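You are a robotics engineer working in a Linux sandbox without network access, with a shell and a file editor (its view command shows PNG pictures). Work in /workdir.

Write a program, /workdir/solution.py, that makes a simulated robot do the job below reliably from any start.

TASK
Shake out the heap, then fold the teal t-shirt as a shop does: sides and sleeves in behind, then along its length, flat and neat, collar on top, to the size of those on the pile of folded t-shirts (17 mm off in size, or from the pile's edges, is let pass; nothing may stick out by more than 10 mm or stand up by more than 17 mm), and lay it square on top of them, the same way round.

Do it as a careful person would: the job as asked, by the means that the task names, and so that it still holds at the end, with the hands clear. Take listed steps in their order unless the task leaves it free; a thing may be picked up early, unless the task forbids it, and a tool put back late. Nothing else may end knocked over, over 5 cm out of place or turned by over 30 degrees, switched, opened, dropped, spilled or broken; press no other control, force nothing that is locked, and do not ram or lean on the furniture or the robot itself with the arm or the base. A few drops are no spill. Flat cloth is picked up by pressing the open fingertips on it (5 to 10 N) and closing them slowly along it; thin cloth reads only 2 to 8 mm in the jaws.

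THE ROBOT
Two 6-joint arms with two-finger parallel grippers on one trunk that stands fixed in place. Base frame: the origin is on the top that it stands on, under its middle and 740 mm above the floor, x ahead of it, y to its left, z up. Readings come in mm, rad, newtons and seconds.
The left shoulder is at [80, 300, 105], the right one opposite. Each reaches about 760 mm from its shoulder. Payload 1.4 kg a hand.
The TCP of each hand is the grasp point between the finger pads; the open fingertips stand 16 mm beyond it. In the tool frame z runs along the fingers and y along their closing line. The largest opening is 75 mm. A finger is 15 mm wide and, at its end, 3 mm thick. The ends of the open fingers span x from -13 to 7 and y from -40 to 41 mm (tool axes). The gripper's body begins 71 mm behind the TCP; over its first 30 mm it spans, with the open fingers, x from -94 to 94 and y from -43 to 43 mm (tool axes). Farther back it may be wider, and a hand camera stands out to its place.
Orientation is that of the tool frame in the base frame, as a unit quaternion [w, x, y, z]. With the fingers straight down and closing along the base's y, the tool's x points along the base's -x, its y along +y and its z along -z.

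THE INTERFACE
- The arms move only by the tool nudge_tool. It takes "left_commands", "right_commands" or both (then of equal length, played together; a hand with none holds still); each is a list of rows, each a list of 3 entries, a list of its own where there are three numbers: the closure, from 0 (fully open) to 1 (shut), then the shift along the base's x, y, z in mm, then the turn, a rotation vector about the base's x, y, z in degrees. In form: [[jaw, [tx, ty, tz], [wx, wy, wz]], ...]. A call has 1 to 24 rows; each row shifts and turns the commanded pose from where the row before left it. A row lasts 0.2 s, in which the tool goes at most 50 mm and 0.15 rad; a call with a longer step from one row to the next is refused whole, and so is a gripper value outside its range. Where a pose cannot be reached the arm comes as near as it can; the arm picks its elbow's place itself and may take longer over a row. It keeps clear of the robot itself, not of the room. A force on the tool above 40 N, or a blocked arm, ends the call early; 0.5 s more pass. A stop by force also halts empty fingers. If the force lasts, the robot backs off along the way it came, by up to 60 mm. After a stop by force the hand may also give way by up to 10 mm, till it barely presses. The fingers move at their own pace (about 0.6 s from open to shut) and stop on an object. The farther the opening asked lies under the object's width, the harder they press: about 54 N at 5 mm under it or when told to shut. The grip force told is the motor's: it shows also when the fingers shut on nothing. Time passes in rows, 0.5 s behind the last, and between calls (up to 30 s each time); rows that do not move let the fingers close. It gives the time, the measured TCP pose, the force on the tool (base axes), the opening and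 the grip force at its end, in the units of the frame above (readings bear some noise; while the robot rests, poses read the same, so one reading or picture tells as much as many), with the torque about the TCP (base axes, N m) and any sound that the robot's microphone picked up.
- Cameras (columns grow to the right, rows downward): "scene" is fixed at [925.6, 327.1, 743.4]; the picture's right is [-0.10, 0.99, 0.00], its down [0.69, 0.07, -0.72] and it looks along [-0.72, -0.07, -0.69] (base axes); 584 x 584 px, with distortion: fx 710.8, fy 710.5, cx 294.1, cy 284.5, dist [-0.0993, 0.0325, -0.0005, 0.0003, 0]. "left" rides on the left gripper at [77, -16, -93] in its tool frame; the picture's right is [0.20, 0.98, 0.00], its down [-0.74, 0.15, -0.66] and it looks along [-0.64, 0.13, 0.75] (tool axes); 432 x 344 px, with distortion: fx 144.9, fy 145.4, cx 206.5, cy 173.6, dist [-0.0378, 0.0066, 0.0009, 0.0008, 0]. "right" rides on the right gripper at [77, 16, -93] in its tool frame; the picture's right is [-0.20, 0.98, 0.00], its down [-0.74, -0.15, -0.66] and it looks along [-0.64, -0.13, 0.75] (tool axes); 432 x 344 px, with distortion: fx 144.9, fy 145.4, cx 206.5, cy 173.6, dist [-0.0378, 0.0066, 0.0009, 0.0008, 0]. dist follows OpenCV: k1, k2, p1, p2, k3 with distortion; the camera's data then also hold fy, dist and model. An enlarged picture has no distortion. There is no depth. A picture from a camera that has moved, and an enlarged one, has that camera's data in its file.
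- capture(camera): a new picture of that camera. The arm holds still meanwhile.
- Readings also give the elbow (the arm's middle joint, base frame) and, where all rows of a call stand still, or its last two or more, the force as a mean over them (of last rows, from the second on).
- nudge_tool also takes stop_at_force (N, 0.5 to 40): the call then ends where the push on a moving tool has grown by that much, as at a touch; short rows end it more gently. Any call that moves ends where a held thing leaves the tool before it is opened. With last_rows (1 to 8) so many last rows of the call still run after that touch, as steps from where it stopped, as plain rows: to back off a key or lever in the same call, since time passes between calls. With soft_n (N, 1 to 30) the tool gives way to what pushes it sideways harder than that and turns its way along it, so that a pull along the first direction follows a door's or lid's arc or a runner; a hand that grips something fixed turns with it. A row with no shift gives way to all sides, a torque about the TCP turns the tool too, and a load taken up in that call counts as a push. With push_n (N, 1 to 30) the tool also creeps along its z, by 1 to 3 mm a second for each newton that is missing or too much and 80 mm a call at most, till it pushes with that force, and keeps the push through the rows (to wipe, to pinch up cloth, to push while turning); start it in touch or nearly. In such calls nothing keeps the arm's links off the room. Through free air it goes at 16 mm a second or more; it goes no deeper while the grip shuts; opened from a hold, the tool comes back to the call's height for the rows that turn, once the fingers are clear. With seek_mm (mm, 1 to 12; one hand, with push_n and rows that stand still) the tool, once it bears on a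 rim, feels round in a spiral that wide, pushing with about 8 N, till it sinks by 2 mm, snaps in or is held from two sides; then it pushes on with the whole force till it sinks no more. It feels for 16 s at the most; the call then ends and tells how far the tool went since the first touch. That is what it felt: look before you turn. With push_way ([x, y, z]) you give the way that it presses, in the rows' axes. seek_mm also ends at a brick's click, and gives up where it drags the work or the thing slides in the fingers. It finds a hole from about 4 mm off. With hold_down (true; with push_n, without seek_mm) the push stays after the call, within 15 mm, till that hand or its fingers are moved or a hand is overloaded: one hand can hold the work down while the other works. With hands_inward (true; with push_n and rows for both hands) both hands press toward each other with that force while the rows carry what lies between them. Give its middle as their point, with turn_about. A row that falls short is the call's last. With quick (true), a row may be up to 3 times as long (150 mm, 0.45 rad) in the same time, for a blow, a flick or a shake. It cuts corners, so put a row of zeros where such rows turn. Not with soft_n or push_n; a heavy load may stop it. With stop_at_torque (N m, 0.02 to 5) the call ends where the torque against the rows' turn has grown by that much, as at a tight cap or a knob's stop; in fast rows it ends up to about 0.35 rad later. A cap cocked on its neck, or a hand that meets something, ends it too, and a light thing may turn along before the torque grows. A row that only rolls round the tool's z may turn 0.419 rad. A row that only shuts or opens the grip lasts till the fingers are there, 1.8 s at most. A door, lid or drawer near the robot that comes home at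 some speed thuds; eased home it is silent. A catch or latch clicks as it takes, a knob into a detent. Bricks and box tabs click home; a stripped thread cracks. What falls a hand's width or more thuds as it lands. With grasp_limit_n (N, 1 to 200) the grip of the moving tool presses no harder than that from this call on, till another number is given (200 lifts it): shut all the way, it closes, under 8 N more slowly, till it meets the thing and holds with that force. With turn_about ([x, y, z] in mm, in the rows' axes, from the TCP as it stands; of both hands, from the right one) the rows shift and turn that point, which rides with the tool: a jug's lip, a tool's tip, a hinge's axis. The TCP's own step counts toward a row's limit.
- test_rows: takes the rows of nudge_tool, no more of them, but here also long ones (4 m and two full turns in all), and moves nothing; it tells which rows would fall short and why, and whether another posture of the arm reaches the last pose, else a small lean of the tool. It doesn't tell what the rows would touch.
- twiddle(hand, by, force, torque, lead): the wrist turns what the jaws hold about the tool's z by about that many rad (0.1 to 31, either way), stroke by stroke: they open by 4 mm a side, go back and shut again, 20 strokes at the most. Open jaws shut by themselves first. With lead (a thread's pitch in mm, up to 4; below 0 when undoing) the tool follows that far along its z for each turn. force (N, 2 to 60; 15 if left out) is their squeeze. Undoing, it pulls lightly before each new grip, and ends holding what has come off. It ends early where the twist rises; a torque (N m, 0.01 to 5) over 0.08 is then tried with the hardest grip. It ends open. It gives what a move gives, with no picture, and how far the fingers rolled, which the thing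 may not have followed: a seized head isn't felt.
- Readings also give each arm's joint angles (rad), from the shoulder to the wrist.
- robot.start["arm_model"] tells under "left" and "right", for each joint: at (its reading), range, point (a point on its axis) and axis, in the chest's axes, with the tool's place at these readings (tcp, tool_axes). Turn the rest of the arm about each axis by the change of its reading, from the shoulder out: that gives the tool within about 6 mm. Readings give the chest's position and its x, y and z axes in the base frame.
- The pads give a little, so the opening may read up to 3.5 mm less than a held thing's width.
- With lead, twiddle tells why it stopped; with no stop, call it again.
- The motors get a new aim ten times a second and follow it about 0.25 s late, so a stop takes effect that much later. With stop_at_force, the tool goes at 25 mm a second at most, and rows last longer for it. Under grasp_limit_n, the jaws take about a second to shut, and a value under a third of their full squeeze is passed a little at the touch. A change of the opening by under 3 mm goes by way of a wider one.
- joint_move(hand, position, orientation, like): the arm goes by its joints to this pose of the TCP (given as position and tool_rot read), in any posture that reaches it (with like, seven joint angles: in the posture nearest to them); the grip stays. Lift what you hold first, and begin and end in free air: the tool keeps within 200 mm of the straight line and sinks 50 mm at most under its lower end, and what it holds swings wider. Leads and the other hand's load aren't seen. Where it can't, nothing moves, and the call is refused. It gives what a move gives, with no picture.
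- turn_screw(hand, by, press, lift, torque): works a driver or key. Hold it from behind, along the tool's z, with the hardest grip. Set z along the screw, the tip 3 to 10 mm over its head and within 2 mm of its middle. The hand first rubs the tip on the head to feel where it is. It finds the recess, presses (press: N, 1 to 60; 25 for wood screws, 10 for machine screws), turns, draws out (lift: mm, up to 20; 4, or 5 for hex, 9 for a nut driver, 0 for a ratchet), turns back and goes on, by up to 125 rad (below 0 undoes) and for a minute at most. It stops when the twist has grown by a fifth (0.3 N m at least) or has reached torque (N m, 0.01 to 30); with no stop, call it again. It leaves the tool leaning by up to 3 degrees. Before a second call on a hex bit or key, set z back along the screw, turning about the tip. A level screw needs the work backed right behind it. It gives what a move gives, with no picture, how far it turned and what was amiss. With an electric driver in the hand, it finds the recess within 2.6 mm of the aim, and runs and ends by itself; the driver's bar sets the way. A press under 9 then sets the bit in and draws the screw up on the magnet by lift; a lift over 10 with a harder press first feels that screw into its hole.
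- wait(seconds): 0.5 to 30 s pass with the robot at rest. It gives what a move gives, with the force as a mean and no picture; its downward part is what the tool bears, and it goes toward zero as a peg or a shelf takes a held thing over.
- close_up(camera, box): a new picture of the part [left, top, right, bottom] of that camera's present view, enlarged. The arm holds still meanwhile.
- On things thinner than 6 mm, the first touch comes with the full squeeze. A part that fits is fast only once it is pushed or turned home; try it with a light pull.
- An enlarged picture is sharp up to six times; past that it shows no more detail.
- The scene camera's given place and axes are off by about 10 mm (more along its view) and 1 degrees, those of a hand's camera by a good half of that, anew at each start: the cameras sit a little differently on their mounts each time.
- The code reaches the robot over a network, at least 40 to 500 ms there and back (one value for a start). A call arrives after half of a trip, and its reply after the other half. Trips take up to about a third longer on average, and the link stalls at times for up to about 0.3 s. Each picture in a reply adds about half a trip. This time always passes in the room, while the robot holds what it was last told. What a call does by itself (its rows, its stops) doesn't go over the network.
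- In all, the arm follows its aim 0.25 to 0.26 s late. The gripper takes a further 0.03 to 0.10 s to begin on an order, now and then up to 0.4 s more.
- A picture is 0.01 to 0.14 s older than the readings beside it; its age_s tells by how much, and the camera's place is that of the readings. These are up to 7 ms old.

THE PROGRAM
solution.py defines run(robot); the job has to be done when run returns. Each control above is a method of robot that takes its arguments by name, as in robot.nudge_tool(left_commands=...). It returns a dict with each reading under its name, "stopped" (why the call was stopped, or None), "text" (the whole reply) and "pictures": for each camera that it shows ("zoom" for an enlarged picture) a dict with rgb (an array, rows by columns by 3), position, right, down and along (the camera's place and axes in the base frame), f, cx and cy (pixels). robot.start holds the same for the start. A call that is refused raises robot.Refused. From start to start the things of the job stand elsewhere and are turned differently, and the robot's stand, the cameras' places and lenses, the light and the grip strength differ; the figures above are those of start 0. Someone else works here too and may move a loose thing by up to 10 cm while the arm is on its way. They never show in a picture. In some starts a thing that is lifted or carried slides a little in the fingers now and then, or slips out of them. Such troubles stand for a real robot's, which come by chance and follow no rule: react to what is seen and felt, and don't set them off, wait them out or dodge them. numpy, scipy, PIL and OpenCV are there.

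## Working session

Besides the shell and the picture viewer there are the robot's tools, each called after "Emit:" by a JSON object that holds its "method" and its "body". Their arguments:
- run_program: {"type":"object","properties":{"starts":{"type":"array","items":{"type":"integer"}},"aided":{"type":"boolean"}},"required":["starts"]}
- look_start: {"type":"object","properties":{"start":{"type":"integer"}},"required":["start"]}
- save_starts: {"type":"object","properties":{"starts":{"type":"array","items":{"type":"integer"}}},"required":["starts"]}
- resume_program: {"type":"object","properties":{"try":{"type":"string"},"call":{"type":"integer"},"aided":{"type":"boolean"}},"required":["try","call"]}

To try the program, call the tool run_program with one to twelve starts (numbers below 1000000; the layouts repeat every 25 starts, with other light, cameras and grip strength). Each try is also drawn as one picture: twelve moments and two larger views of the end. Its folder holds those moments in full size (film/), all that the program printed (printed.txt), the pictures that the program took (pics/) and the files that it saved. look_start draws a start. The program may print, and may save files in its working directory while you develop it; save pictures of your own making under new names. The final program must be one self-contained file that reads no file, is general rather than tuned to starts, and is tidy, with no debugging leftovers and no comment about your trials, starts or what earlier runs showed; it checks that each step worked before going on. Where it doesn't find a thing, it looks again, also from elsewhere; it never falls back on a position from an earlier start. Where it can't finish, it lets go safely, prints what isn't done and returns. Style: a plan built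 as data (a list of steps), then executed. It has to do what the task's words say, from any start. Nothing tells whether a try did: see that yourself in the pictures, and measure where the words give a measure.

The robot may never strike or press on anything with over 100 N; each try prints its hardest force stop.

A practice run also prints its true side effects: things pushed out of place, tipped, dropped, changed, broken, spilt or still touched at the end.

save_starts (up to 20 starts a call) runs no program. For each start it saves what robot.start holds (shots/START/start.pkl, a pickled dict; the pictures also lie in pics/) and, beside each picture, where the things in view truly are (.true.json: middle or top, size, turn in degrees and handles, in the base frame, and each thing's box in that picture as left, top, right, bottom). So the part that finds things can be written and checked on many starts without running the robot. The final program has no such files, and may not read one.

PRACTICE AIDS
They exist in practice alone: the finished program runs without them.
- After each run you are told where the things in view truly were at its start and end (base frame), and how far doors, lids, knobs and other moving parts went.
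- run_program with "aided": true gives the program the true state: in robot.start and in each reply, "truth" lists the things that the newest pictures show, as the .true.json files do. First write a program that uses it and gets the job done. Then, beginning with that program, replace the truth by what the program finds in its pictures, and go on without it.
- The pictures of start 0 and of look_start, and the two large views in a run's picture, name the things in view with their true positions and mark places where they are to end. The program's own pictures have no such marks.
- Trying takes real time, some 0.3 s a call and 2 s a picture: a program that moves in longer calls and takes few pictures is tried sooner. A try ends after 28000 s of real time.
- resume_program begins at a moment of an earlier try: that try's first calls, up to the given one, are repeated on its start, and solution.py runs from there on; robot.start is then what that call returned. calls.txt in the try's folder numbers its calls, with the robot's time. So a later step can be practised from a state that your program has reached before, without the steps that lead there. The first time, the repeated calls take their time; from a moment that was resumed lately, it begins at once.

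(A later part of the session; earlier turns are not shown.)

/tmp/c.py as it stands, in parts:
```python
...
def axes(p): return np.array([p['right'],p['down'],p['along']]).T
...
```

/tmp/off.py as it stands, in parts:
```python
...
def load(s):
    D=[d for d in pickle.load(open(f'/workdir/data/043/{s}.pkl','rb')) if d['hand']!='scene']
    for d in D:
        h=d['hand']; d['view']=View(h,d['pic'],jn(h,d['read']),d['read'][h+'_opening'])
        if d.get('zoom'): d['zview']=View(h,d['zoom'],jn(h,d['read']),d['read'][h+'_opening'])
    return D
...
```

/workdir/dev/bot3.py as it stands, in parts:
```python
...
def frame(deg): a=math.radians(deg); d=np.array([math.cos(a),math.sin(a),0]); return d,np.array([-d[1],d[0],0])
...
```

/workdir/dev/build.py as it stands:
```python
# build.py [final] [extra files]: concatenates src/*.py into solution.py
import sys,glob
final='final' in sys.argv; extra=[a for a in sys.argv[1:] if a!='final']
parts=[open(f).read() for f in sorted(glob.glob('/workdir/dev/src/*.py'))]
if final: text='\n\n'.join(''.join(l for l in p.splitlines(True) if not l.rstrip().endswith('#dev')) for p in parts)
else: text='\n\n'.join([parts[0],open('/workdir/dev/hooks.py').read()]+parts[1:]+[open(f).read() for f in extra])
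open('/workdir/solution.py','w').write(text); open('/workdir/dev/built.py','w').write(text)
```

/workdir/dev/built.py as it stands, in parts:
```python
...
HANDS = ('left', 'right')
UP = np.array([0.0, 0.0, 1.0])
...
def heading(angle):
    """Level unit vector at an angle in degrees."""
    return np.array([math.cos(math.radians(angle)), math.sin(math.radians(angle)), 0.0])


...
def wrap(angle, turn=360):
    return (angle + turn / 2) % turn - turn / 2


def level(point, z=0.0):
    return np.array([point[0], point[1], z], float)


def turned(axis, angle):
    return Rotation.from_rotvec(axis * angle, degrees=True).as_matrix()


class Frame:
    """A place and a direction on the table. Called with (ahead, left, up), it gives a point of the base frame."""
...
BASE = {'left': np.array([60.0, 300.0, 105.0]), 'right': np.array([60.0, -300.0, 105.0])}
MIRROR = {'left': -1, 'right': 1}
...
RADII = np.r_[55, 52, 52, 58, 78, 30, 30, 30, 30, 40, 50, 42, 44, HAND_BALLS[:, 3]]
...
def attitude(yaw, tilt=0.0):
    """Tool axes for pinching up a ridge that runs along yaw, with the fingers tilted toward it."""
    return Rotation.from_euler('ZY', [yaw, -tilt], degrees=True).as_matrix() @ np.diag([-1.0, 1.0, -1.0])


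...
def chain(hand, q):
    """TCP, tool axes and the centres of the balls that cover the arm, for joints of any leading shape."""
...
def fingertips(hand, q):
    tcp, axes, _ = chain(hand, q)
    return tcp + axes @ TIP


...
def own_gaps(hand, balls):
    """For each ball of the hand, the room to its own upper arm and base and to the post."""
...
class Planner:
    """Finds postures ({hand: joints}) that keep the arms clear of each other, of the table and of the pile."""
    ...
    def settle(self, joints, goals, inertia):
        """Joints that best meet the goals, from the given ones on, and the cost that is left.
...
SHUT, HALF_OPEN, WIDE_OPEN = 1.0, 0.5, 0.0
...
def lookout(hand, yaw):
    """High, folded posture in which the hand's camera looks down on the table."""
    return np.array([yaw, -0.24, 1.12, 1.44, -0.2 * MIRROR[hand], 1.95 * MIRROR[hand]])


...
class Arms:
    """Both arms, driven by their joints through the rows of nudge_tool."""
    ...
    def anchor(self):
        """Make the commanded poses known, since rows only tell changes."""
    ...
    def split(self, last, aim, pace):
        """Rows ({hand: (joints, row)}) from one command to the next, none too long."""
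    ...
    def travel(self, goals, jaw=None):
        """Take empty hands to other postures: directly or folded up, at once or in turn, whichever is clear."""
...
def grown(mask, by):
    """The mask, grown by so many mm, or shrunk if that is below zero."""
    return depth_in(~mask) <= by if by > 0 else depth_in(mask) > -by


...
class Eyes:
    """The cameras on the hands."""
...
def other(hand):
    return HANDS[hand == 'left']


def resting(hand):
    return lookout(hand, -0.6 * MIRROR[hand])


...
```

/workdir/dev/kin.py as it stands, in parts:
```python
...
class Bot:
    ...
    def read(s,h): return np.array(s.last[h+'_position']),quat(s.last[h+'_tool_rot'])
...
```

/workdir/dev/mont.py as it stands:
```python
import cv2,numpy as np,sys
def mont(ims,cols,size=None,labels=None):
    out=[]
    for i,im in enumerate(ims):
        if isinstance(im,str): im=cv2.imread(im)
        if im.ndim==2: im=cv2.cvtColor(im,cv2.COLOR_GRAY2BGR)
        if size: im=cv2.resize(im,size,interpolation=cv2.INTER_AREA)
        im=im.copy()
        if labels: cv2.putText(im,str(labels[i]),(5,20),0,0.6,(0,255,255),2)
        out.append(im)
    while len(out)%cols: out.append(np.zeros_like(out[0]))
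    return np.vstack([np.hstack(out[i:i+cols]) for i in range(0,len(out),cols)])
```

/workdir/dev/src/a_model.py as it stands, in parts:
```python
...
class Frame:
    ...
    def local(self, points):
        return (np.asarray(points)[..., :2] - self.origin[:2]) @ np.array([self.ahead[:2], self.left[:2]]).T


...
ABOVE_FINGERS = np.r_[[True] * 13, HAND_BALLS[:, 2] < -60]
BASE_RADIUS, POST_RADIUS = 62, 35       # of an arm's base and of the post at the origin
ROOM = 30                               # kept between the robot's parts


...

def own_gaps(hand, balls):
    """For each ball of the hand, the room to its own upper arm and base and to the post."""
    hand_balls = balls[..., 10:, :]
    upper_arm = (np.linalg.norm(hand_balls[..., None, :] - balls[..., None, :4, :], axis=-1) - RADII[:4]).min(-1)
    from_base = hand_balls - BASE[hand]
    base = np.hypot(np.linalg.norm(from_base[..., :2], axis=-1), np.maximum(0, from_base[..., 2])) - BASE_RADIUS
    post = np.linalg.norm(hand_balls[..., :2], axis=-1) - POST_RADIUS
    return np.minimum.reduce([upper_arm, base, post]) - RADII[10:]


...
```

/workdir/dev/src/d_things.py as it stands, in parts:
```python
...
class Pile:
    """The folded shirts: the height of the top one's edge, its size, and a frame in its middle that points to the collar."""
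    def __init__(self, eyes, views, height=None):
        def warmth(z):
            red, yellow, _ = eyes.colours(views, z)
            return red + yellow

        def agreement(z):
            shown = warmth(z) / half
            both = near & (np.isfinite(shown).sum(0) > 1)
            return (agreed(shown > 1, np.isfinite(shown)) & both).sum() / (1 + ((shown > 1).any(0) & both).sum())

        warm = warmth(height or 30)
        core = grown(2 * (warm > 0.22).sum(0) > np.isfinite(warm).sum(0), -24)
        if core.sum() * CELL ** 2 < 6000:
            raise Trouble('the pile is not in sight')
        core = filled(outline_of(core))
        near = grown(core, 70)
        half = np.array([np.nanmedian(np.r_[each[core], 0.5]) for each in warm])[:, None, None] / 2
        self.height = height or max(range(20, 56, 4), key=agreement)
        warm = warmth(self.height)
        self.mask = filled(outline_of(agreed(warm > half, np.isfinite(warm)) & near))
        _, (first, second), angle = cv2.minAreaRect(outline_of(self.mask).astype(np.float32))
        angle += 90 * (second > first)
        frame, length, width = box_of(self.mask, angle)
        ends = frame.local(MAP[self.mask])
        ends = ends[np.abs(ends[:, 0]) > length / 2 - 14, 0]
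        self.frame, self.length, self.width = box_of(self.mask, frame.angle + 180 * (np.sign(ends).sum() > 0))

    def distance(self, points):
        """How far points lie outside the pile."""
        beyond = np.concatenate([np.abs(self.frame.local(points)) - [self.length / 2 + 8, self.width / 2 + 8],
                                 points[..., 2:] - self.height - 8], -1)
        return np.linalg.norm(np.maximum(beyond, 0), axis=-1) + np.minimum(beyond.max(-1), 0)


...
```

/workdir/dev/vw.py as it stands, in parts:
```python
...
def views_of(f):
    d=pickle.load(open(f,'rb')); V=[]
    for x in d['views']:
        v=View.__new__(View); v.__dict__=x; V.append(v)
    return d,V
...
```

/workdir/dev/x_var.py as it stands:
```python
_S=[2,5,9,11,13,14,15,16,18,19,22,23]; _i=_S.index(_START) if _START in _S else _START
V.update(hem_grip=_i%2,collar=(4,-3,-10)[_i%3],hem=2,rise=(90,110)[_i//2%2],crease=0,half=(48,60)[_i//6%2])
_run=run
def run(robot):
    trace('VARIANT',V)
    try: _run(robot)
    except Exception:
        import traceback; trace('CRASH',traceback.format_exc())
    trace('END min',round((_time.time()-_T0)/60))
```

View /workdir/dev/m1.png

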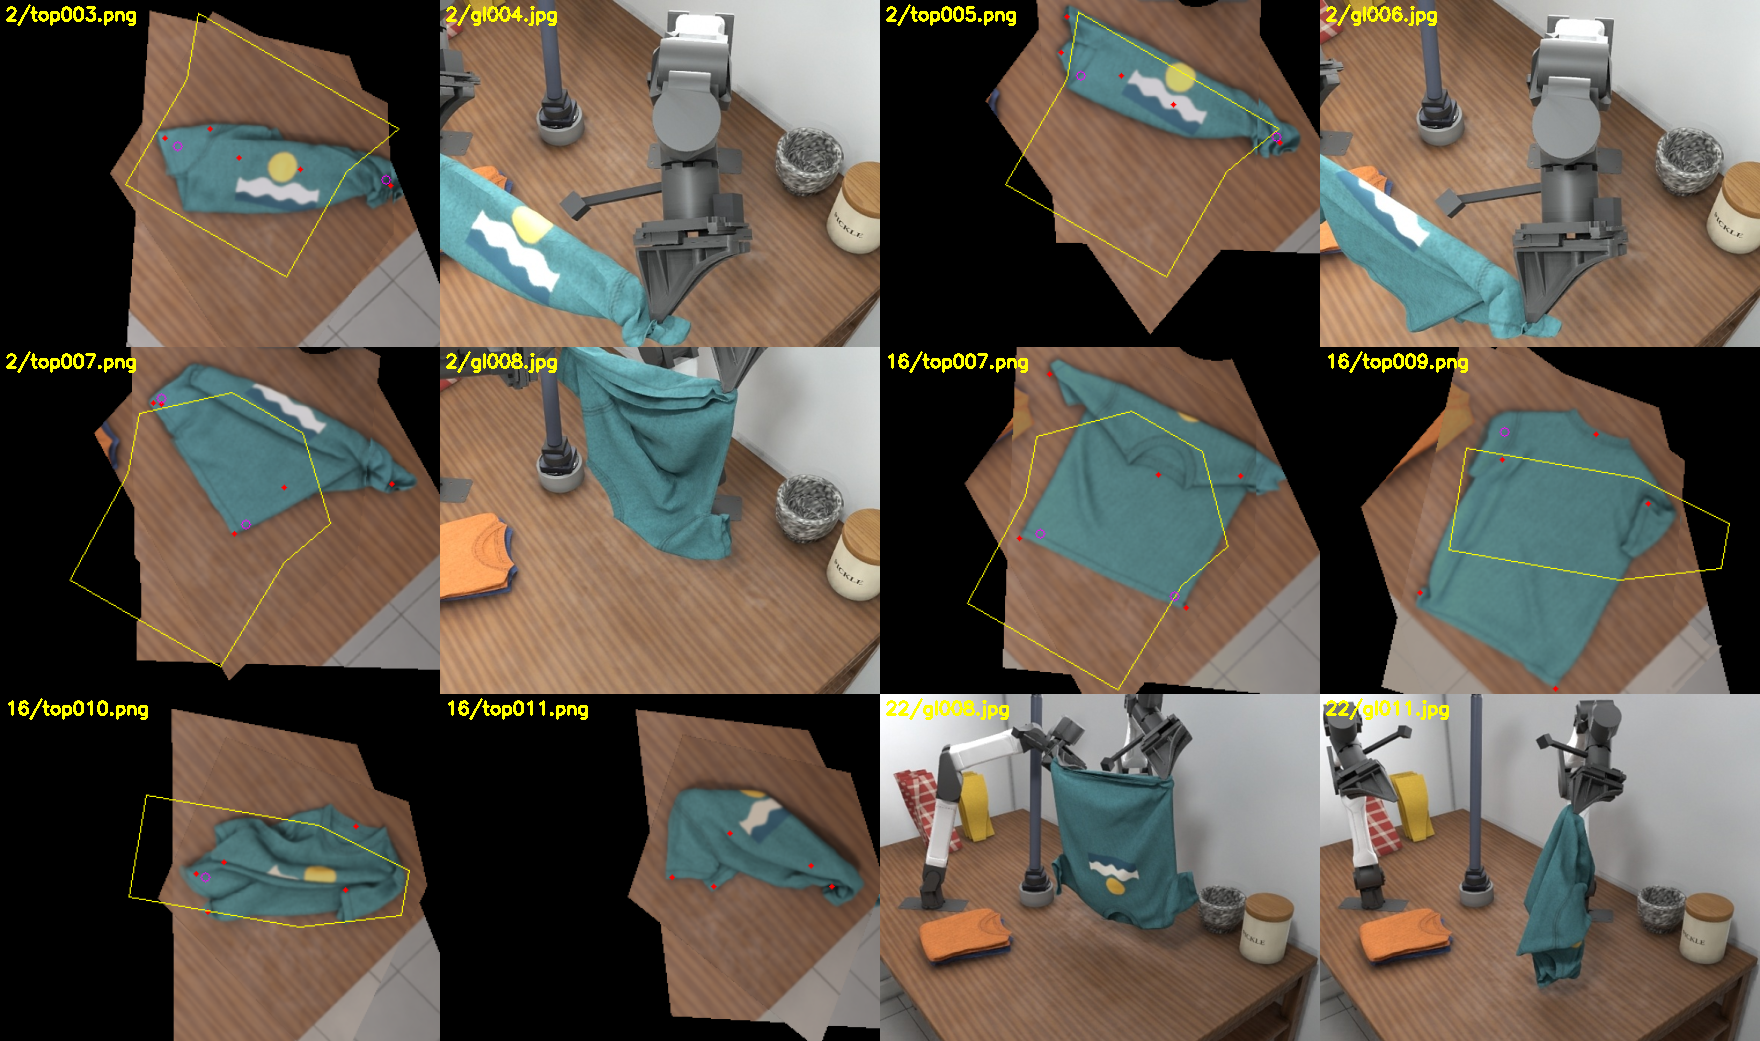

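```bash
cd /workdir/dev; cat x_probe2.py; cat fitcol.py | head -60; ls /workdir/data/049
```

```text
def run(robot):
    arms=Arms(robot); arms.anchor(); arms.travel({h:lookout(h,-.3*MIRROR[h])*[1,1,1,.8,0,0] for h in HANDS},SHUT); n=int(_os.getcwd().split('start')[-1]); rng=np.random.default_rng(n); out=[]; t0=_time.time()
    C=dict(arms.command)
    while _time.time()-t0<170:
        m=np.array([rng.uniform(150,520),rng.uniform(-330,330),0]); a=rng.uniform(-25,205); span=rng.uniform(110,420); z=rng.choice([15,60,200,350,440]); Q={}
        for h in HANDS:
            p=m-MIRROR[h]*heading(a)*span/2+UP*(z+rng.normal(0,8)); r=np.linalg.norm((p-BASE[h])[:2])
            if not 170<r<680 or p[0]<90: break
            q,c=stance({},{h:(p,a+180*(abs(wrap(a-bearing(p-BASE[h])))>90+rng.uniform(-20,20)),rng.uniform(-10,50))},10)
            Q[h]=np.clip(q[h]+rng.normal(0,1,6)*[.04,.06,.08,.15,.25,.25],LOW+.05,HIGH-.05)
        if len(Q)<2: continue
        at=lambda u:{h:C[h]+(Q[h]-C[h])*u for h in HANDS}
        g=np.array([gaps(*[chain(h,at(u)[h])[2] for h in HANDS]).min() for u in np.linspace(0,1.1,56)]); UU=np.linspace(0,1.1,56)
        if g.min()>25: continue
        u0=UU[np.argmax(g<85)]; u1=UU[np.argmax(g<-35)] if g.min()<-35 else UU[g.argmin()]
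        if u0<.5 or u1<=u0 or any((at(u1)[h]<LOW+.03).any() or (at(u1)[h]>HIGH-.03).any() for h in HANDS): continue
        U=np.r_[np.linspace(0,u0,6),np.linspace(u0,u1,20)[1:]]; args={}
        for h in HANDS:
            P=[chain(h,at(u)[h]) for u in U]
            args[h+'_commands']=[[1,(c[0]-a[0]).tolist(),Rotation.from_matrix(c[1]@a[1].T).as_rotvec(degrees=True).tolist()] for a,c in zip(P,P[1:])]
        try: t=robot.test_rows(**args)['text']
        except robot.Refused as e: t='REFUSED '+str(e)
        out.append(([at(u) for u in U],t))
    _pickle.dump(out,open('tests.pkl','wb')); print(len(out))
import sys,re; sys.path.insert(0,'/workdir/dev')
from bot3 import *
from scipy.optimize import minimize
data=[]; body=[]
for s in (8,12):
    for Qs,t in pickle.load(open(f'/workdir/runs/017_start{s}/tests.pkl','rb')):
        m=re.findall(r'\(row (\d+): ([^;]*);',t)
        if not m: data.append((Qs[-1],0)); continue
        k=min(int(a) for a,_ in m)
        if any('other arm' in w for a,w in m if int(a)==k): data.append((Qs[k],1))
        else: body.append((Qs[k],t[:5]))
        data.append((Qs[k-1],0))
print(len(data),sum(l for _,l in data),len(body))
def balls(h,q):
    p,R,(s,e,w,c)=fk(h,q,True); sg=-1 if h=='left' else 1
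    P=[*np.linspace(s,e,6)[2:],*np.linspace(e,w,7)[1:],c]+[p+R@v for v in([0,0,-150],[0,0,-100],[70,0,-90],[-70,0,-90],[0,0,-45],[0,0,0],[85,16*sg,-100])]
    return np.array(P)
grp=np.array([0,0,0,1,2,2,2,2,2,3,4,5,6,7,8,9,10,11])
D=np.array([np.linalg.norm(balls('left',Q['left'])[:,None]-balls('right',Q['right'])[None],axis=2) for Q,_ in data]); y=np.array([l for _,l in data])
def gap(r,T=0):
    r=r[grp]; G=(D-r[:,None]-r[None]).reshape(len(D),-1); m=G.min(1)
    return m if not T else m-T*np.log(np.exp(-(G-m[:,None])/T).sum(1))
r=np.full(12,50.)
for T in (8,3,1):
    def loss(r): g=gap(r,T); return np.sum(np.logaddexp(0,np.where(y,g,-g)/6))+.002*np.sum((r-45)**2)
    r=minimize(loss,r,method='L-BFGS-B').x
g=gap(r); print(r.round(),np.percentile(g[y==1],[5,25,50,75,90,95,99]).round(),np.percentile(g[y==0],[1,5,25,50]).round())
for Q,t in body[:8]: print(t,[np.array(fk(h,Q[h],True)[2][1:]).round().tolist() for h in HANDS if h[0]==t[0]])
fit.pkl
h12.pkl
own8.pkl
t11.pkl
t13.pkl
t2.pkl
t5.pkl
t8.pkl
t9.pkl
```

```bash
cd /workdir/dev; cat > x_probe3.py <<'E'
def run(robot):
    arms=Arms(robot); arms.anchor(); n=_START; h=HANDS[n%2]; sg=-MIRROR[h]
    arms.travel({h:lookout(h,.3*MIRROR[h])*[1,1,1,.8,0,0],other(h):resting(other(h))},SHUT); rng=np.random.default_rng(n); out=[]; t0=_time.time(); C=arms.command[h]; pl=Planner()
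    global own_gaps; real=own_gaps; own_gaps=lambda hand,balls:real(hand,balls)*0+999
    while _time.time()-t0<200:
        b=sg*rng.uniform(-85,45); r=rng.uniform(110,220); z=rng.choice([-15,-15,0,20,60,120,220]); yaw=b+rng.uniform(-105,105); tilt=rng.uniform(-35,50); lean=rng.normal(0,18)
        R=turned(heading(yaw),lean)@attitude(yaw,tilt); Q=[]; q={h:np.array([math.radians(b),.4,1.8,.8,0,math.radians(b-yaw)])}; way=rng.choice([0,1])
        for u in np.linspace(1,0,19):
            p=level(BASE[h])+heading(b)*(r+u*(170 if way else 60))+UP*(z+u*(0 if way else 170))
            if way==0: p=p+heading(b)*45
            q,c=pl.settle(q,{h:(p,R,60*np.eye(3))},.1)
            if c>150: break
            Q.append(q[h])
        if len(Q)<8: continue
        Q=list(np.linspace(C,Q[0],6)[:-1])+Q; P=[chain(h,q) for q in Q]; jaw=rng.choice([.5,1])
        rows=[[float(jaw),(c[0]-a[0]).tolist(),Rotation.from_matrix(c[1]@a[1].T).as_rotvec(degrees=True).tolist()] for a,c in zip(P,P[1:])]
        try: t=robot.test_rows(**{h+'_commands':rows})['text']
        except robot.Refused as e: t='REFUSED '+str(e)
        out.append((h,Q,t))
    _pickle.dump(out,open('tests.pkl','wb')); print(len(out))
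E
python build.py x_probe3.py
```

```text
(no output)
```

Emit:
{"method": "run_program", "body": {"starts": [2,5,9,11,14,16,18,19], "aided": true}}

```text
start 2: the program ran to its end; ended at 112 s after 439 calls; force stops 0; side effects: none; picture: runs/051_start2/film.png
truly, at the start (base frame, mm): teal t-shirt middle [490.0, 146.0, 32.0], its own corners (two of the hem, then the upper outer ends) [[430.0, 198.0, 1.0], [488.0, 154.0, 1.0], [455.0, 42.0, 1.0], [505.0, 239.0, 1.0]], the middle of its top edge [533.0, 71.0, 5.0], 20% lying open; folded orange t-shirt middle [259.0, -157.0, 31.0], turned 23.0 degrees; folded blue t-shirt middle [250.0, -153.0, 10.0], turned 20.0 degrees; lid middle [212.0, 622.0, 126.0], turned 45.0 degrees; pickle crock middle [212.0, 622.0, 61.0], turned 45.0 degrees; stone mortar middle [99.0, 523.0, 45.0], turned 45.0 degrees
truly, at the end (base frame, mm): teal t-shirt middle [490.0, 146.0, 32.0], its own corners (two of the hem, then the upper outer ends) [[430.0, 198.0, 1.0], [488.0, 154.0, 1.0], [455.0, 42.0, 1.0], [505.0, 239.0, 1.0]], the middle of its top edge [533.0, 71.0, 5.0], 20% lying open
435

start 5: the program ran to its end; ended at 163 s after 338 calls; force stops 0; side effects: none; picture: runs/051_start5/film.png
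truly, at the start (base frame, mm): teal t-shirt middle [490.0, 146.0, 32.0], its own corners (two of the hem, then the upper outer ends) [[430.0, 198.0, 1.0], [488.0, 154.0, 1.0], [455.0, 42.0, 1.0], [505.0, 239.0, 1.0]], the middle of its top edge [533.0, 71.0, 5.0], 20% lying open; folded orange t-shirt middle [270.0, -171.0, 31.0], turned 56.0 degrees; folded blue t-shirt middle [253.0, -172.0, 10.0], turned 53.0 degrees; lid middle [212.0, 622.0, 126.0], turned 45.0 degrees; pickle crock middle [212.0, 622.0, 61.0], turned 45.0 degrees; stone mortar middle [99.0, 523.0, 45.0], turned 45.0 degrees
truly, at the end (base frame, mm): teal t-shirt middle [490.0, 146.0, 32.0], its own corners (two of the hem, then the upper outer ends) [[430.0, 198.0, 1.0], [488.0, 154.0, 1.0], [455.0, 42.0, 1.0], [505.0, 239.0, 1.0]], the middle of its top edge [533.0, 71.0, 5.0], 20% lying open; lid middle [212.0, 622.0, 126.0], turned 45.0 degrees; folded orange t-shirt middle [270.0, -171.0, 31.0], turned 56.0 degrees; folded blue t-shirt middle [253.0, -172.0, 10.0], turned 53.0 degrees
334

start 9: the program ran to its end; ended at 159 s after 316 calls; force stops 0; side effects: none; picture: runs/051_start9/film.png
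truly, at the start (base frame, mm): teal t-shirt middle [490.0, 146.0, 32.0], its own corners (two of the hem, then the upper outer ends) [[430.0, 198.0, 1.0], [488.0, 154.0, 1.0], [455.0, 42.0, 1.0], [505.0, 239.0, 1.0]], the middle of its top edge [533.0, 71.0, 5.0], 20% lying open; folded orange t-shirt middle [204.0, -88.0, 31.0], turned 55.0 degrees; folded blue t-shirt middle [188.0, -89.0, 10.0], turned 52.0 degrees; lid middle [212.0, 622.0, 126.0], turned 45.0 degrees; pickle crock middle [212.0, 622.0, 61.0], turned 45.0 degrees; stone mortar middle [99.0, 523.0, 45.0], turned 45.0 degrees
truly, at the end (base frame, mm): teal t-shirt middle [490.0, 146.0, 32.0], its own corners (two of the hem, then the upper outer ends) [[430.0, 198.0, 1.0], [488.0, 154.0, 1.0], [455.0, 42.0, 1.0], [505.0, 239.0, 1.0]], the middle of its top edge [533.0, 71.0, 5.0], 20% lying open; lid middle [212.0, 622.0, 126.0], turned 45.0 degrees; pickle crock middle [212.0, 622.0, 61.0], turned 45.0 degrees; folded orange t-shirt middle [204.0, -88.0, 31.0], turned 55.0 degrees
312

start 11: the program ran to its end; ended at 167 s after 312 calls; force stops 0; side effects: none; picture: runs/051_start11/film.png
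truly, at the start (base frame, mm): teal t-shirt middle [472.0, 137.0, 32.0], its own corners (two of the hem, then the upper outer ends) [[531.0, 84.0, 1.0], [474.0, 129.0, 1.0], [507.0, 241.0, 1.0], [457.0, 44.0, 1.0]], the middle of its top edge [429.0, 212.0, 5.0], 21% lying open; folded orange t-shirt middle [262.0, -156.0, 31.0], turned 39.0 degrees; folded blue t-shirt middle [257.0, -147.0, 10.0], turned 37.0 degrees; lid middle [212.0, 622.0, 126.0], turned 45.0 degrees; pickle crock middle [212.0, 622.0, 61.0], turned 45.0 degrees; stone mortar middle [99.0, 523.0, 45.0], turned 45.0 degrees
truly, at the end (base frame, mm): teal t-shirt middle [472.0, 137.0, 32.0], its own corners (two of the hem, then the upper outer ends) [[531.0, 84.0, 1.0], [474.0, 129.0, 1.0], [507.0, 241.0, 1.0], [457.0, 44.0, 1.0]], the middle of its top edge [429.0, 212.0, 5.0], 21% lying open; lid middle [212.0, 622.0, 126.0], turned 45.0 degrees; folded orange t-shirt middle [262.0, -156.0, 31.0], turned 39.0 degrees; folded blue t-shirt middle [257.0, -147.0, 10.0], turned 37.0 degrees
308

start 14: the program ran to its end; ended at 75 s after 567 calls; force stops 0; side effects: none; picture: runs/051_start14/film.png
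truly, at the start (base frame, mm): teal t-shirt middle [490.0, 146.0, 32.0], its own corners (two of the hem, then the upper outer ends) [[430.0, 198.0, 1.0], [488.0, 154.0, 1.0], [455.0, 42.0, 1.0], [505.0, 239.0, 1.0]], the middle of its top edge [533.0, 71.0, 5.0], 20% lying open; folded orange t-shirt middle [250.0, -169.0, 31.0], turned 60.0 degrees; folded blue t-shirt middle [235.0, -171.0, 10.0], turned 57.0 degrees; lid middle [212.0, 622.0, 126.0], turned 45.0 degrees; pickle crock middle [212.0, 622.0, 61.0], turned 45.0 degrees; stone mortar middle [99.0, 523.0, 45.0], turned 45.0 degrees
truly, at the end (base frame, mm): teal t-shirt middle [490.0, 146.0, 32.0], its own corners (two of the hem, then the upper outer ends) [[430.0, 198.0, 1.0], [488.0, 154.0, 1.0], [455.0, 42.0, 1.0], [505.0, 239.0, 1.0]], the middle of its top edge [533.0, 71.0, 5.0], 20% lying open
563

start 16: the program ran to its end; ended at 76 s after 579 calls; force stops 0; side effects: none; picture: runs/051_start16/film.png
truly, at the start (base frame, mm): teal t-shirt middle [490.0, 146.0, 32.0], its own corners (two of the hem, then the upper outer ends) [[430.0, 198.0, 1.0], [488.0, 154.0, 1.0], [455.0, 42.0, 1.0], [505.0, 239.0, 1.0]], the middle of its top edge [533.0, 71.0, 5.0], 20% lying open; folded orange t-shirt middle [219.0, -107.0, 31.0], turned 38.0 degrees; folded blue t-shirt middle [215.0, -98.0, 10.0], turned 36.0 degrees; lid middle [212.0, 622.0, 126.0], turned 45.0 degrees; pickle crock middle [212.0, 622.0, 61.0], turned 45.0 degrees; stone mortar middle [99.0, 523.0, 45.0], turned 45.0 degrees
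truly, at the end (base frame, mm): teal t-shirt middle [490.0, 146.0, 32.0], its own corners (two of the hem, then the upper outer ends) [[430.0, 198.0, 1.0], [488.0, 154.0, 1.0], [455.0, 42.0, 1.0], [505.0, 239.0, 1.0]], the middle of its top edge [533.0, 71.0, 5.0], 20% lying open
575

start 18: the program ran to its end; ended at 83 s after 546 calls; force stops 0; side effects: none; picture: runs/051_start18/film.png
truly, at the start (base frame, mm): teal t-shirt middle [490.0, 146.0, 32.0], its own corners (two of the hem, then the upper outer ends) [[430.0, 198.0, 1.0], [488.0, 154.0, 1.0], [455.0, 42.0, 1.0], [505.0, 239.0, 1.0]], the middle of its top edge [533.0, 71.0, 5.0], 20% lying open; folded orange t-shirt middle [226.0, -106.0, 31.0], turned 45.0 degrees; folded blue t-shirt middle [217.0, -101.0, 10.0], turned 43.0 degrees; lid middle [212.0, 622.0, 126.0], turned 45.0 degrees; pickle crock middle [212.0, 622.0, 61.0], turned 45.0 degrees; stone mortar middle [99.0, 523.0, 45.0], turned 45.0 degrees
truly, at the end (base frame, mm): teal t-shirt middle [490.0, 146.0, 32.0], its own corners (two of the hem, then the upper outer ends) [[430.0, 198.0, 1.0], [488.0, 154.0, 1.0], [455.0, 42.0, 1.0], [505.0, 239.0, 1.0]], the middle of its top edge [533.0, 71.0, 5.0], 20% lying open
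542

start 19: the program ran to its end; ended at 132 s after 398 calls; force stops 0; side effects: none; picture: runs/051_start19/film.png
truly, at the start (base frame, mm): teal t-shirt middle [490.0, 146.0, 32.0], its own corners (two of the hem, then the upper outer ends) [[430.0, 198.0, 1.0], [488.0, 154.0, 1.0], [455.0, 42.0, 1.0], [505.0, 239.0, 1.0]], the middle of its top edge [533.0, 71.0, 5.0], 20% lying open; folded orange t-shirt middle [258.0, -188.0, 31.0], turned 56.0 degrees; folded blue t-shirt middle [242.0, -189.0, 10.0], turned 53.0 degrees; lid middle [212.0, 622.0, 126.0], turned 45.0 degrees; pickle crock middle [212.0, 622.0, 61.0], turned 45.0 degrees; stone mortar middle [99.0, 523.0, 45.0], turned 45.0 degrees
truly, at the end (base frame, mm): teal t-shirt middle [490.0, 146.0, 32.0], its own corners (two of the hem, then the upper outer ends) [[430.0, 198.0, 1.0], [488.0, 154.0, 1.0], [455.0, 42.0, 1.0], [505.0, 239.0, 1.0]], the middle of its top edge [533.0, 71.0, 5.0], 20% lying open; lid middle [212.0, 622.0, 126.0], turned 45.0 degrees; folded orange t-shirt middle [258.0, -188.0, 31.0], turned 56.0 degrees; folded blue t-shirt middle [242.0, -189.0, 10.0], turned 53.0 degrees
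394
```

```bash
cd /workdir; mkdir -p data/051; for s in 2 5 9 11 14 16 18 19; do cp runs/051_start$s/tests.pkl data/051/t$s.pkl; done; cd dev; python build.py x_var.py; cat > /tmp/body.py <<'E'
import sys,re,pickle,glob,collections; sys.path.insert(0,'/workdir/dev')
from built import *
D=[]; why=collections.Counter()
for f in glob.glob('/workdir/data/051/t*.pkl'):
    for h,Q,t in pickle.load(open(f,'rb')):
        m=re.findall(r'\(row (\d+): ([^;]*);',t)
        if not m:
            why['ok' if 'REFUSED' not in t else t[:60]]+=1
            if 'REFUSED' not in t: D.append((h,Q[-1],0,np.array(Q[5:])))
            continue
        k,w=min((int(a),b) for a,b in m); why[w]+=1
        if k>6 and 'body' in w or k>6 and 'itself' in w: D.append((h,Q[k],1,None)); D.append((h,Q[k-1],0,np.array(Q[5:k])))
print(why)
B=np.array([chain(h,q)[2] for h,q,_,_ in D]); y=np.array([d[2] for d in D]); H=np.array([d[0] for d in D]); g=np.array([own_gaps(h,b).min() for h,b in zip(H,B)])
print(np.percentile(g[y==1],[1,5,25,50,75,90,95,99]).round(),np.percentile(g[y==0],[1,5,25,50]).round(),(g[y==1]>25).sum(),y.sum())
pickle.dump(D,open('/tmp/body.pkl','wb'))
for i in np.where((y==1)&(g>20))[0][:45]:
    rel=(B[i]-BASE[H[i]]*[1,1,0])*[1,-MIRROR[H[i]],1]; d=np.linalg.norm(rel[10:]-[0,0,30],axis=1)-RADII[10:]; j=d.argmin()+10
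    print(H[i][0],round(g[i]),'ball',j,rel[j].round(),RADII[j],'tip',((fingertips(H[i],D[i][1])-BASE[H[i]]*[1,1,0])*[1,-MIRROR[H[i]],1]).round())
E
python /tmp/body.py
```

```text
Counter({'ok': 2927, "the arm would meet the robot's body": 536})
[-61. -41. -13.  -5.   2.  19.  31.  38.] [-32. -12.  10.  32.] 39 471
l 25 ball 21 [ 44. -99.  20.] 22.0 tip [176. -51. -15.]
l 27 ball 21 [ 37. 104.  18.] 22.0 tip [174. 137. -15.]
l 30 ball 21 [  46. -104.   59.] 22.0 tip [185. -78.  29.]
l 31 ball 21 [ 46. 105.  55.] 22.0 tip [184.  79.  23.]
l 43 ball 21 [  -6. -126.   48.] 22.0 tip [ 103. -197.  -15.]
l 37 ball 21 [  18. -120.   65.] 22.0 tip [ 135. -176.   -0.]
l 22 ball 21 [49. 93. 59.] 22.0 tip [186. 123.  23.]
l 33 ball 21 [  28. -114.   59.] 22.0 tip [142. -62. -15.]
r 36 ball 21 [  44. -111.   21.] 22.0 tip [ 145. -209.  -15.]
r 30 ball 21 [ -44. -107.   33.] 22.0 tip [  47. -210.  -15.]
r 36 ball 21 [  46. -110.   54.] 22.0 tip [ 128. -225.   20.]
r 31 ball 21 [  51. -107.   46.] 22.0 tip [ 179. -156.   -0.]
r 33 ball 21 [ 29. 113.  60.] 22.0 tip [159. 130.  -0.]
r 27 ball 21 [  19. -110.   61.] 22.0 tip [ 144. -172.   20.]
r 32 ball 21 [  47. -106.   53.] 22.0 tip [ 164. -157.  -15.]
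l 37 ball 21 [ -29. -117.   52.] 22.0 tip [  55. -215.  -15.]
l 36 ball 21 [  46. -111.   39.] 22.0 tip [ 186. -104.   -0.]
l 37 ball 21 [  26. -119.   33.] 22.0 tip [  90. -240.  -15.]
l 27 ball 21 [   2. -116.   16.] 22.0 tip [  96. -221.  -15.]
l 30 ball 21 [  14. -127.   34.] 22.0 tip [  91. -245.    0.]
l 37 ball 21 [  43. -113.   57.] 22.0 tip [  77. -242.   -0.]
l 47 ball 21 [  23. -129.   54.] 22.0 tip [ 113. -226.   -6.]
l 38 ball 21 [   9. -121.   66.] 22.0 tip [ 112. -184.  -15.]
l 27 ball 21 [ 63. -91.  45.] 22.0 tip [ 148. -199.   -0.]
l 33 ball 21 [   8. -116.   63.] 22.0 tip [ 130. -115.  -15.]
l 35 ball 21 [  22. -117.   17.] 22.0 tip [  49. -256.  -15.]
l 43 ball 21 [  13. -126.   57.] 22.0 tip [ 135. -180.    0.]
l 33 ball 21 [ 36. 111.  25.] 22.0 tip [165. 164. -15.]
l 22 ball 21 [54. 92. 59.] 22.0 tip [176. 113. -15.]
l 29 ball 21 [  54. -100.   62.] 22.0 tip [ 179. -149.    9.]
r 27 ball 21 [ 62. -92.  56.] 22.0 tip [189. -61.  -6.]
l 35 ball 21 [  43. -111.   34.] 22.0 tip [ 179. -148.    0.]
l 22 ball 21 [ 44. 103.  41.] 22.0 tip [162.  41. -15.]
l 21 ball 21 [ 49. -93.  21.] 22.0 tip [ 147. -193.  -14.]
l 26 ball 21 [ -13. -118.   65.] 22.0 tip [  82. -206.   -0.]
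l 40 ball 21 [ 36. 118.  54.] 22.0 tip [177. 110.  20.]
l 41 ball 21 [  26. -122.   56.] 22.0 tip [ 103. -239.   20.]
l 34 ball 21 [  49. -112.   54.] 22.0 tip [ 112. -222.  -15.]
r 29 ball 21 [  24. -123.   52.] 22.0 tip [ 110. -219.  -15.]
r 38 ball 21 [  28. -119.   58.] 22.0 tip [  91. -244.   23.]
r 32 ball 21 [ -21. -116.   50.] 22.0 tip [ 115. -124.   -0.]
r 23 ball 21 [ -22. -105.   66.] 22.0 tip [  56. -212.    9.]
r 25 ball 21 [ -37. -103.   62.] 22.0 tip [  64. -173.  -15.]
r 33 ball 21 [  58. -101.   31.] 22.0 tip [ 134. -216.  -15.]
r 26 ball 21 [ -25. -107.   66.] 22.0 tip [ 102. -167.   32.]
```

```bash
cd /workdir/dev; python - <<'E'
s=open('src/a_model.py').read()
s=s.replace('''BASE_RADIUS, POST_RADIUS = 62, 35       # of an arm's base and of the post at the origin
''','''BASE_RADIUS, POST_RADIUS = 62, 35       # of an arm's base and of the post at the origin
FOOT = np.array([42.0, 102.0, 45.0])    # how far the plate under an arm's base counts as reaching
''')
s=s.replace('''def own_gaps(hand, balls):
    """For each ball of the hand, the room to its own upper arm and base and to the post."""''','''def outside_box(beyond):
    """How far points lie outside a box, from how far they lie beyond its faces along each of its axes."""
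    return np.linalg.norm(np.maximum(beyond, 0), axis=-1) + np.minimum(beyond.max(-1), 0)


def own_gaps(hand, balls):
    """For each ball of the hand, the room to its own upper arm, base and foot, and to the post."""''')
s=s.replace('''    post = np.linalg.norm(hand_balls[..., :2], axis=-1) - POST_RADIUS
    return np.minimum.reduce([upper_arm, base, post]) - RADII[10:]''','''    foot = outside_box(np.abs(hand_balls - level(BASE[hand])) - FOOT)
    post = np.linalg.norm(hand_balls[..., :2], axis=-1) - POST_RADIUS
    return np.minimum.reduce([upper_arm, base, foot, post]) - RADII[10:]''')
open('src/a_model.py','w').write(s)
s=open('src/d_things.py').read()
s=s.replace('''        beyond = np.concatenate([np.abs(self.frame.local(points)) - [self.length / 2 + 8, self.width / 2 + 8],
                                 points[..., 2:] - self.height - 8], -1)
        return np.linalg.norm(np.maximum(beyond, 0), axis=-1) + np.minimum(beyond.max(-1), 0)''','''        local = np.concatenate([np.abs(self.frame.local(points)), points[..., 2:]], -1)
        return outside_box(local - [self.length / 2 + 8, self.width / 2 + 8, self.height + 8])''')
open('src/d_things.py','w').write(s)
E
python build.py x_var.py; sed -i 's/(g>20)/(g>8)/' /tmp/body.py; python /tmp/body.py
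```

```text
Counter({'ok': 2927, "the arm would meet the robot's body": 536})
[-61. -41. -15.  -6.  -2.   2.   4.   7.] [-33. -16.   5.  27.] 0 471
r 14 ball 21 [  11. -295.   37.] 22.0 tip [ 148. -323.    0.]
r 11 ball 23 [  79. -255.   49.] 28.0 tip [ 134. -334.   -0.]
l 12 ball 23 [  84. -277.   74.] 28.0 tip [ 133. -312.  -15.]
```

```bash
cd /workdir/dev; ls /workdir/data/050/18/*.pkl /workdir/data/050/5/*.pkl | xargs -n1 basename | tr '\n' ' '; cat vw.py; grep -n '^1[5-6][0-9] ' /workdir/data/050/18/calls.txt | tr '\n' ';'; ls /workdir/data/050/18/pics/*.png | tail -32 | xargs -n1 basename | tr '\n' ' '
```

```text
k001_survey.pkl k002_cloth.pkl k003_cloth.pkl k004_glance.pkl k005_cloth.pkl k006_glance.pkl k007_cloth.pkl k008_glance.pkl k009_cloth.pkl k010_glance.pkl k011_cloth.pkl k012_glance.pkl k013_cloth.pkl k014_truth.pkl k015_glance.pkl k016_cloth.pkl k017_truth.pkl k018_glance.pkl k019_cloth.pkl k001_survey.pkl k002_cloth.pkl k003_cloth.pkl k004_glance.pkl k005_cloth.pkl k006_glance.pkl k007_cloth.pkl k008_glance.pkl k009_cloth.pkl k010_glance.pkl k011_cloth.pkl k012_pile.pkl k013_glance.pkl k014_glance.pkl k015_cloth.pkl k016_truth.pkl import sys,pickle,glob,json; sys.path.insert(0,'/workdir/dev')
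from built import *
from mont import mont
def views_of(f):
    d=pickle.load(open(f,'rb')); V=[]
    for x in d['views']:
        v=View.__new__(View); v.__dict__=x; V.append(v)
    return d,V
def top(v,z,F,size=280,k=1.6,box=None,asp=.7):
    g=(np.mgrid[-size*k:size*k,-size*asp*k:size*asp*k]/k).transpose(1,2,0)*[-1,-1]; P=np.dstack([F.place(g),np.full(g.shape[:2],z)])
    px,seen=v.pixels(P); im=cv2.remap(v.rgb,px,None,cv2.INTER_CUBIC)[...,::-1].copy()
    for a in range(-250,251,50): cv2.line(im,(0,int((size-a)*k)),(12,int((size-a)*k)),(0,255,255)); cv2.putText(im,str(a),(14,int((size-a)*k)+4),0,.4,(0,255,255))
    if box: cv2.rectangle(im,(int((size*asp-box[1]/2)*k),int((size-box[0]/2)*k)),(int((size*asp+box[1]/2)*k),int((size+box[0]/2)*k)),(255,255,255))
    return im
150:150 276.3 s joint_move;151:151 277.1 s joint_move;152:152 280.5 s nudge_tool;153:153 280.6 s capture;154:154 280.8 s capture;155:155 281.1 s close_up;156:156 281.2 s close_up;157:157 281.5 s capture;158:158 281.9 s close_up;159:159 282.0 s capture;160:160 285.5 s nudge_tool;161:161 285.6 s capture;162:162 285.7 s capture;163:163 286.0 s capture;164:164 286.9 s joint_move;165:165 287.7 s joint_move;166:166 291.1 s nudge_tool;167:167 291.2 s capture;168:168 291.4 s capture;169:169 291.7 s close_up;168_right.png 169_zoom.png 170_zoom.png 171_left.png 173_left.png 174_right.png 175_scene.png 179_left.png 180_right.png 181_zoom.png 182_zoom.png 183_left.png 184_zoom.png 185_scene.png 187_left.png 188_right.png 189_scene.png 193_left.png 194_right.png 195_zoom.png 196_zoom.png 197_left.png 198_zoom.png 199_scene.png 201_left.png 202_right.png 203_scene.png 207_left.png 208_right.png 209_zoom.png 210_zoom.png 211_left.png 
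```

```bash
cd /workdir/dev; python - <<'E'
import sys; sys.path.insert(0,'/workdir/dev')
from mont import *
F=['18/pics/173_left.png','18/pics/174_right.png']
import glob
for s in (5,9,15):
    z=sorted(glob.glob(f'/workdir/data/050/{s}/pics/*zoom*.png')); F+=[f.split('050/')[1] for f in z[-6:-4]]
ims=[cv2.imread('/workdir/data/050/'+f) for f in F]
for i in ims[:2]: print(i.shape)
cv2.imwrite('/workdir/dev/m1.png',mont(ims,4,(432,344),F))
E
```

```text
(344, 432, 3)
(344, 432, 3)
```

View /workdir/dev/m1.png

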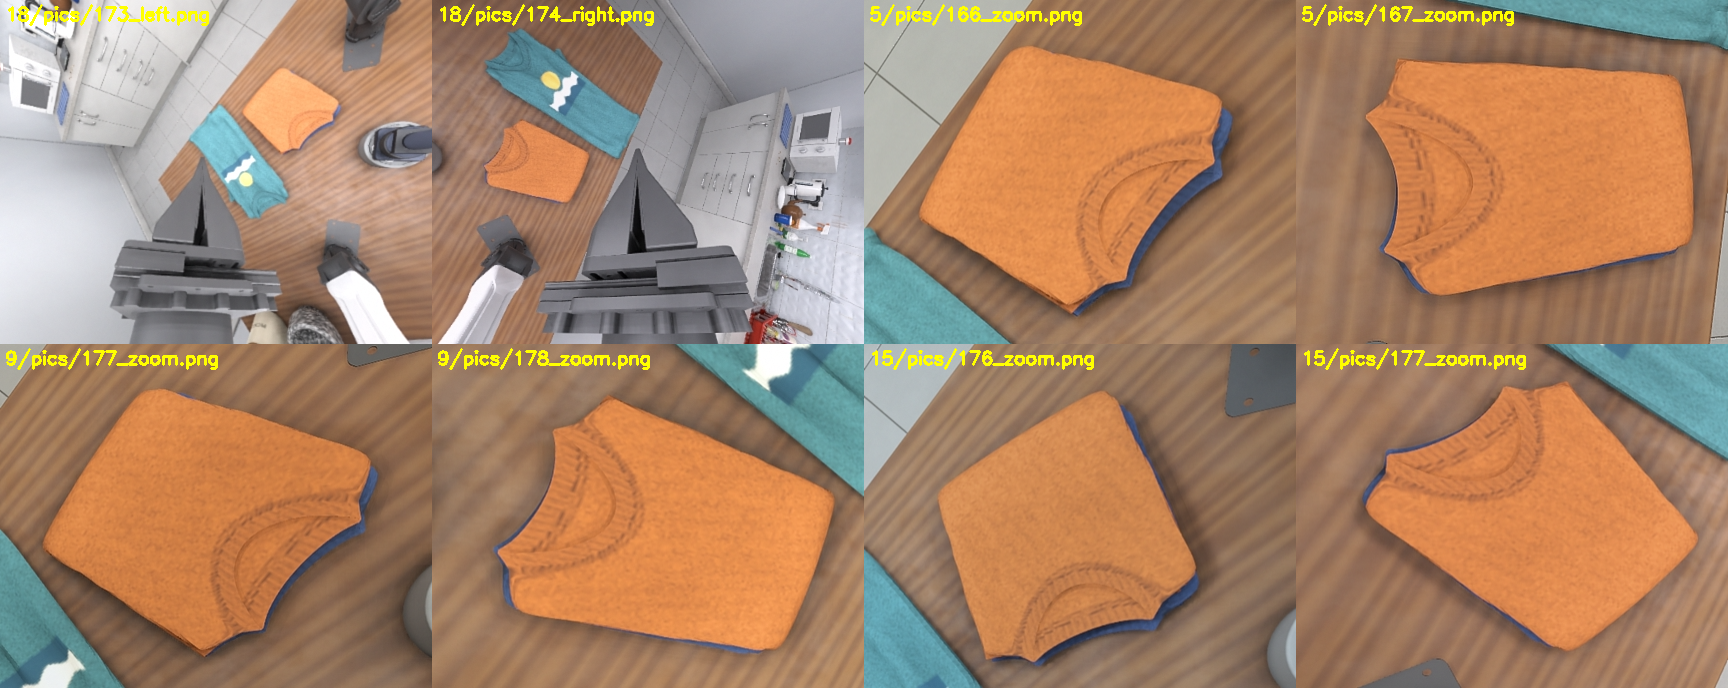

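```bash
cd /workdir/dev; cat > /tmp/col.py <<'E'
import sys,glob,json,pickle; sys.path.insert(0,'/workdir/dev')
from vw import *
R=pickle.load(open('/workdir/data/layouts.pkl','rb'))
for s in (2,5,9,11,13,14,15,16,18,19,22,23):
    p,a,_=R[s]; F=Frame(p,a); rows={'left':[],'right':[]}
    for f in sorted(glob.glob(f'/workdir/data/050/{s}/pics/*[lr][ei][fg]*.json')):
        if 'true' in f: continue
        d=json.load(open(f)); h='left' if 'left' in f else 'right'
        if d['position'][2]<380: continue
        im=cv2.imread(f[:-4]+'png')[...,::-1].astype(float); A=np.array([d['right'],d['down'],d['along']]); 
        def col(P):
            l=(P-d['position'])@A.T; x=l[:,:2]/l[:,2:]; r2=(x**2).sum(1,keepdims=True); uv=x*(1+d['dist'][0]*r2+d['dist'][1]*r2**2)*d['f']+[d['cx'],d['cy']]
            ok=(l[:,2]>0)&(uv>2).all(1)&(uv<[429,341]).all(1)&~((x[:,1]>-.17)&(np.abs(x[:,0])<.66)); uv=uv[ok].round().astype(int); return im[uv[:,1],uv[:,0]]
        o=col(np.array([F(i,j,40) for i in range(-70,50,10) for j in range(-50,51,10)]))
        w=col(np.array([F(i,j,0) for i in range(-100,100,10) for j in(135,145)]+[F(i,j,0) for i in (160,170) for j in range(-50,51,10)]))
        if len(o)>80 and len(w)>20:
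            o,w=np.median(o,0),np.median(w,0); t=np.log(o+8)-np.log(w+8)
            if w[0]>w[1]*1.1: rows[h].append((t[0]-t[2],t[1],*o,*w))
    for h in rows:
        r=np.array(rows[h]); i=r[:,0].argmin(); print(s,h,len(r),'warm',r[:,0].min().round(2),np.median(r[:,0]).round(2),'light',r[:,1].min().round(2),np.median(r[:,1]).round(2),r[i,2:])
E
python /tmp/col.py
```

```text
2 left 2 warm 0.45 0.45 light 0.12 0.18 [255.  159.   89.  188.  140.  105.5]
2 right 1 warm 0.54 0.54 light 0.15 0.15 [225.  134.5  74.  153.  114.5  89.5]
5 left 4 warm -0.96 -0.3 light 0.2 0.28 [115.  178.  180.5 167.5 128.   95. ]
5 right 1 warm 0.47 0.47 light 0.23 0.23 [226.  138.   78.  144.5 108.   81.5]
9 left 2 warm 0.37 0.39 light 0.18 0.19 [232. 153.  91. 163. 123.  94.]
9 right 7 warm 0.53 0.54 light 0.15 0.19 [211.  129.   70.  143.5 109.5  83.5]
11 left 2 warm 0.36 0.39 light 0.18 0.2 [255. 165. 101. 178. 131. 103.]
11 right 1 warm 0.5 0.5 light 0.2 0.2 [226.  130.   76.  147.5 105.   84. ]
13 left 2 warm 0.21 0.27 light 0.17 0.19 [255. 205. 121. 210. 163. 124.]
13 right 1 warm 0.51 0.51 light 0.18 0.18 [241.  144.   83.  159.  119.   93.5]
14 left 1 warm 0.31 0.31 light 0.23 0.23 [255.  154.   87.  180.5 120.5  85. ]
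14 right 1 warm 0.5 0.5 light 0.26 0.26 [206.  123.   71.  126.5  93.5  73.5]
15 left 7 warm -0.89 0.46 light 0.14 0.18 [ 88.  147.5 157.  120.5  98.   83. ]
15 right 2 warm 0.5 0.5 light 0.14 0.17 [223. 138.  80. 147. 111.  89.]
16 left 2 warm 0.38 0.39 light 0.17 0.19 [248.  160.5 104.  175.5 134.  109.5]
16 right 5 warm 0.25 0.33 light 0.13 0.15 [255. 213. 139. 228. 183. 161.]
18 left 5 warm 0.13 0.23 light 0.16 0.17 [255. 197. 132. 219. 165. 129.]
18 right 2 warm 0.49 0.49 light 0.11 0.11 [219.  137.   84.  157.  120.5 101. ]
19 left 1 warm 0.26 0.26 light 0.24 0.24 [255.  171.  101.  189.  132.5  98. ]
19 right 1 warm 0.47 0.47 light 0.25 0.25 [220. 132.  73. 138. 101.  75.]
22 left 2 warm 0.38 0.45 light 0.19 0.21 [255. 166.  94. 173. 130.  95.]
22 right 2 warm 0.51 0.52 light 0.11 0.12 [210. 122.  69. 144. 107.  81.]
23 left 4 warm 0.03 0.18 light 0.02 0.08 [215. 134.  83. 209. 131.  83.]
23 right 2 warm 0.49 0.5 light 0.18 0.21 [211.  127.5  75.  140.  105.   84. ]
```

```bash
cd /workdir/dev; python - <<'E'
s=open('src/d_things.py').read()
s=s.replace("            return red + yellow\n","            return yellow + np.maximum(red, yellow)     # red is cut off in bright pictures\n")
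s=s.replace("core = grown(2 * (warm > 0.22).sum(0) > np.isfinite(warm).sum(0), -24)","core = grown(np.nansum(warm.clip(-0.2, 0.45), 0) > 0.2 * np.isfinite(warm).sum(0), -24)")
open('src/d_things.py','w').write(s)
E
python build.py x_var.py; cat > /tmp/pe.py <<'E'
import sys,glob,json,pickle; sys.path.insert(0,'/workdir/dev')
from vw import *
R=pickle.load(open('/workdir/data/layouts.pkl','rb'))
for f in sorted(glob.glob('/workdir/data/05*/*/k*_pile.pkl')):
    s=int(f.split('/')[-2])%25; d,V_=views_of(f); e=Eyes.__new__(Eyes); e.wood=d['wood']; p,a,_=R[s]; F=Frame(p,a); row=[]
    for z in (d['height'],24,32,40,None):
        P=Pile(e,V_,z); row.append(f'z{P.height} {F.local(P.frame.origin).round(1)} {wrap(P.frame.angle-a):.1f} {P.length:.0f}x{P.width:.0f}')
    print(f[14:],*row,sep=' | ')
E
python /tmp/pe.py; for s in 2 5 9 11 13 14 15 16 18 19 22 23; do grep -m1 'pile' /workdir/data/050/$s/log.txt | cut -c25-; done
```

```text
050/15/k012_pile.pkl | z28 [1.4 4.3] 1.6 220x178 | z24 [0.9 4.4] 1.6 221x180 | z32 [2.2 4.1] 1.6 217x177 | z40 [3.6 3.8] 1.5 211x173 | z28 [1.4 4.3] 1.6 220x178
050/5/k012_pile.pkl | z36 [2.8 3.7] 1.2 213x175 | z24 [0.3 5.6] 0.7 221x176 | z32 [2.1 4.3] 1.0 216x176 | z40 [3.4 3.3] 1.2 209x174 | z28 [1.2 4.8] 0.8 219x176
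050/9/k012_pile.pkl | z40 [ 3.2 -4.3] 3.5 212x173 | z24 [ 1.2 -2.5] 3.3 222x175 | z32 [ 2.5 -3.5] 3.3 218x174 | z40 [ 3.2 -4.3] 3.5 212x173 | z36 [ 3.  -3.9] 3.4 215x173
 pile 263,-159,0 114 215 172 28
 pile 269,-172,0 147 215 173 36
 pile 208,-82,0 149 214 172 40
 pile 263,-155,0 131 213 170 40
 pile 240,-126,0 163 216 173 28
 pile 269,-169,0 152 217 175 28
 pile 219,-111,0 113 215 176 28
 pile 217,-104,0 130 217 169 36
 pile 227,-107,0 138 216 172 40
 pile 263,-188,0 148 215 173 36
 pile 236,-134,0 122 213 172 36
 pile 252,-110,0 168 214 171 36
```

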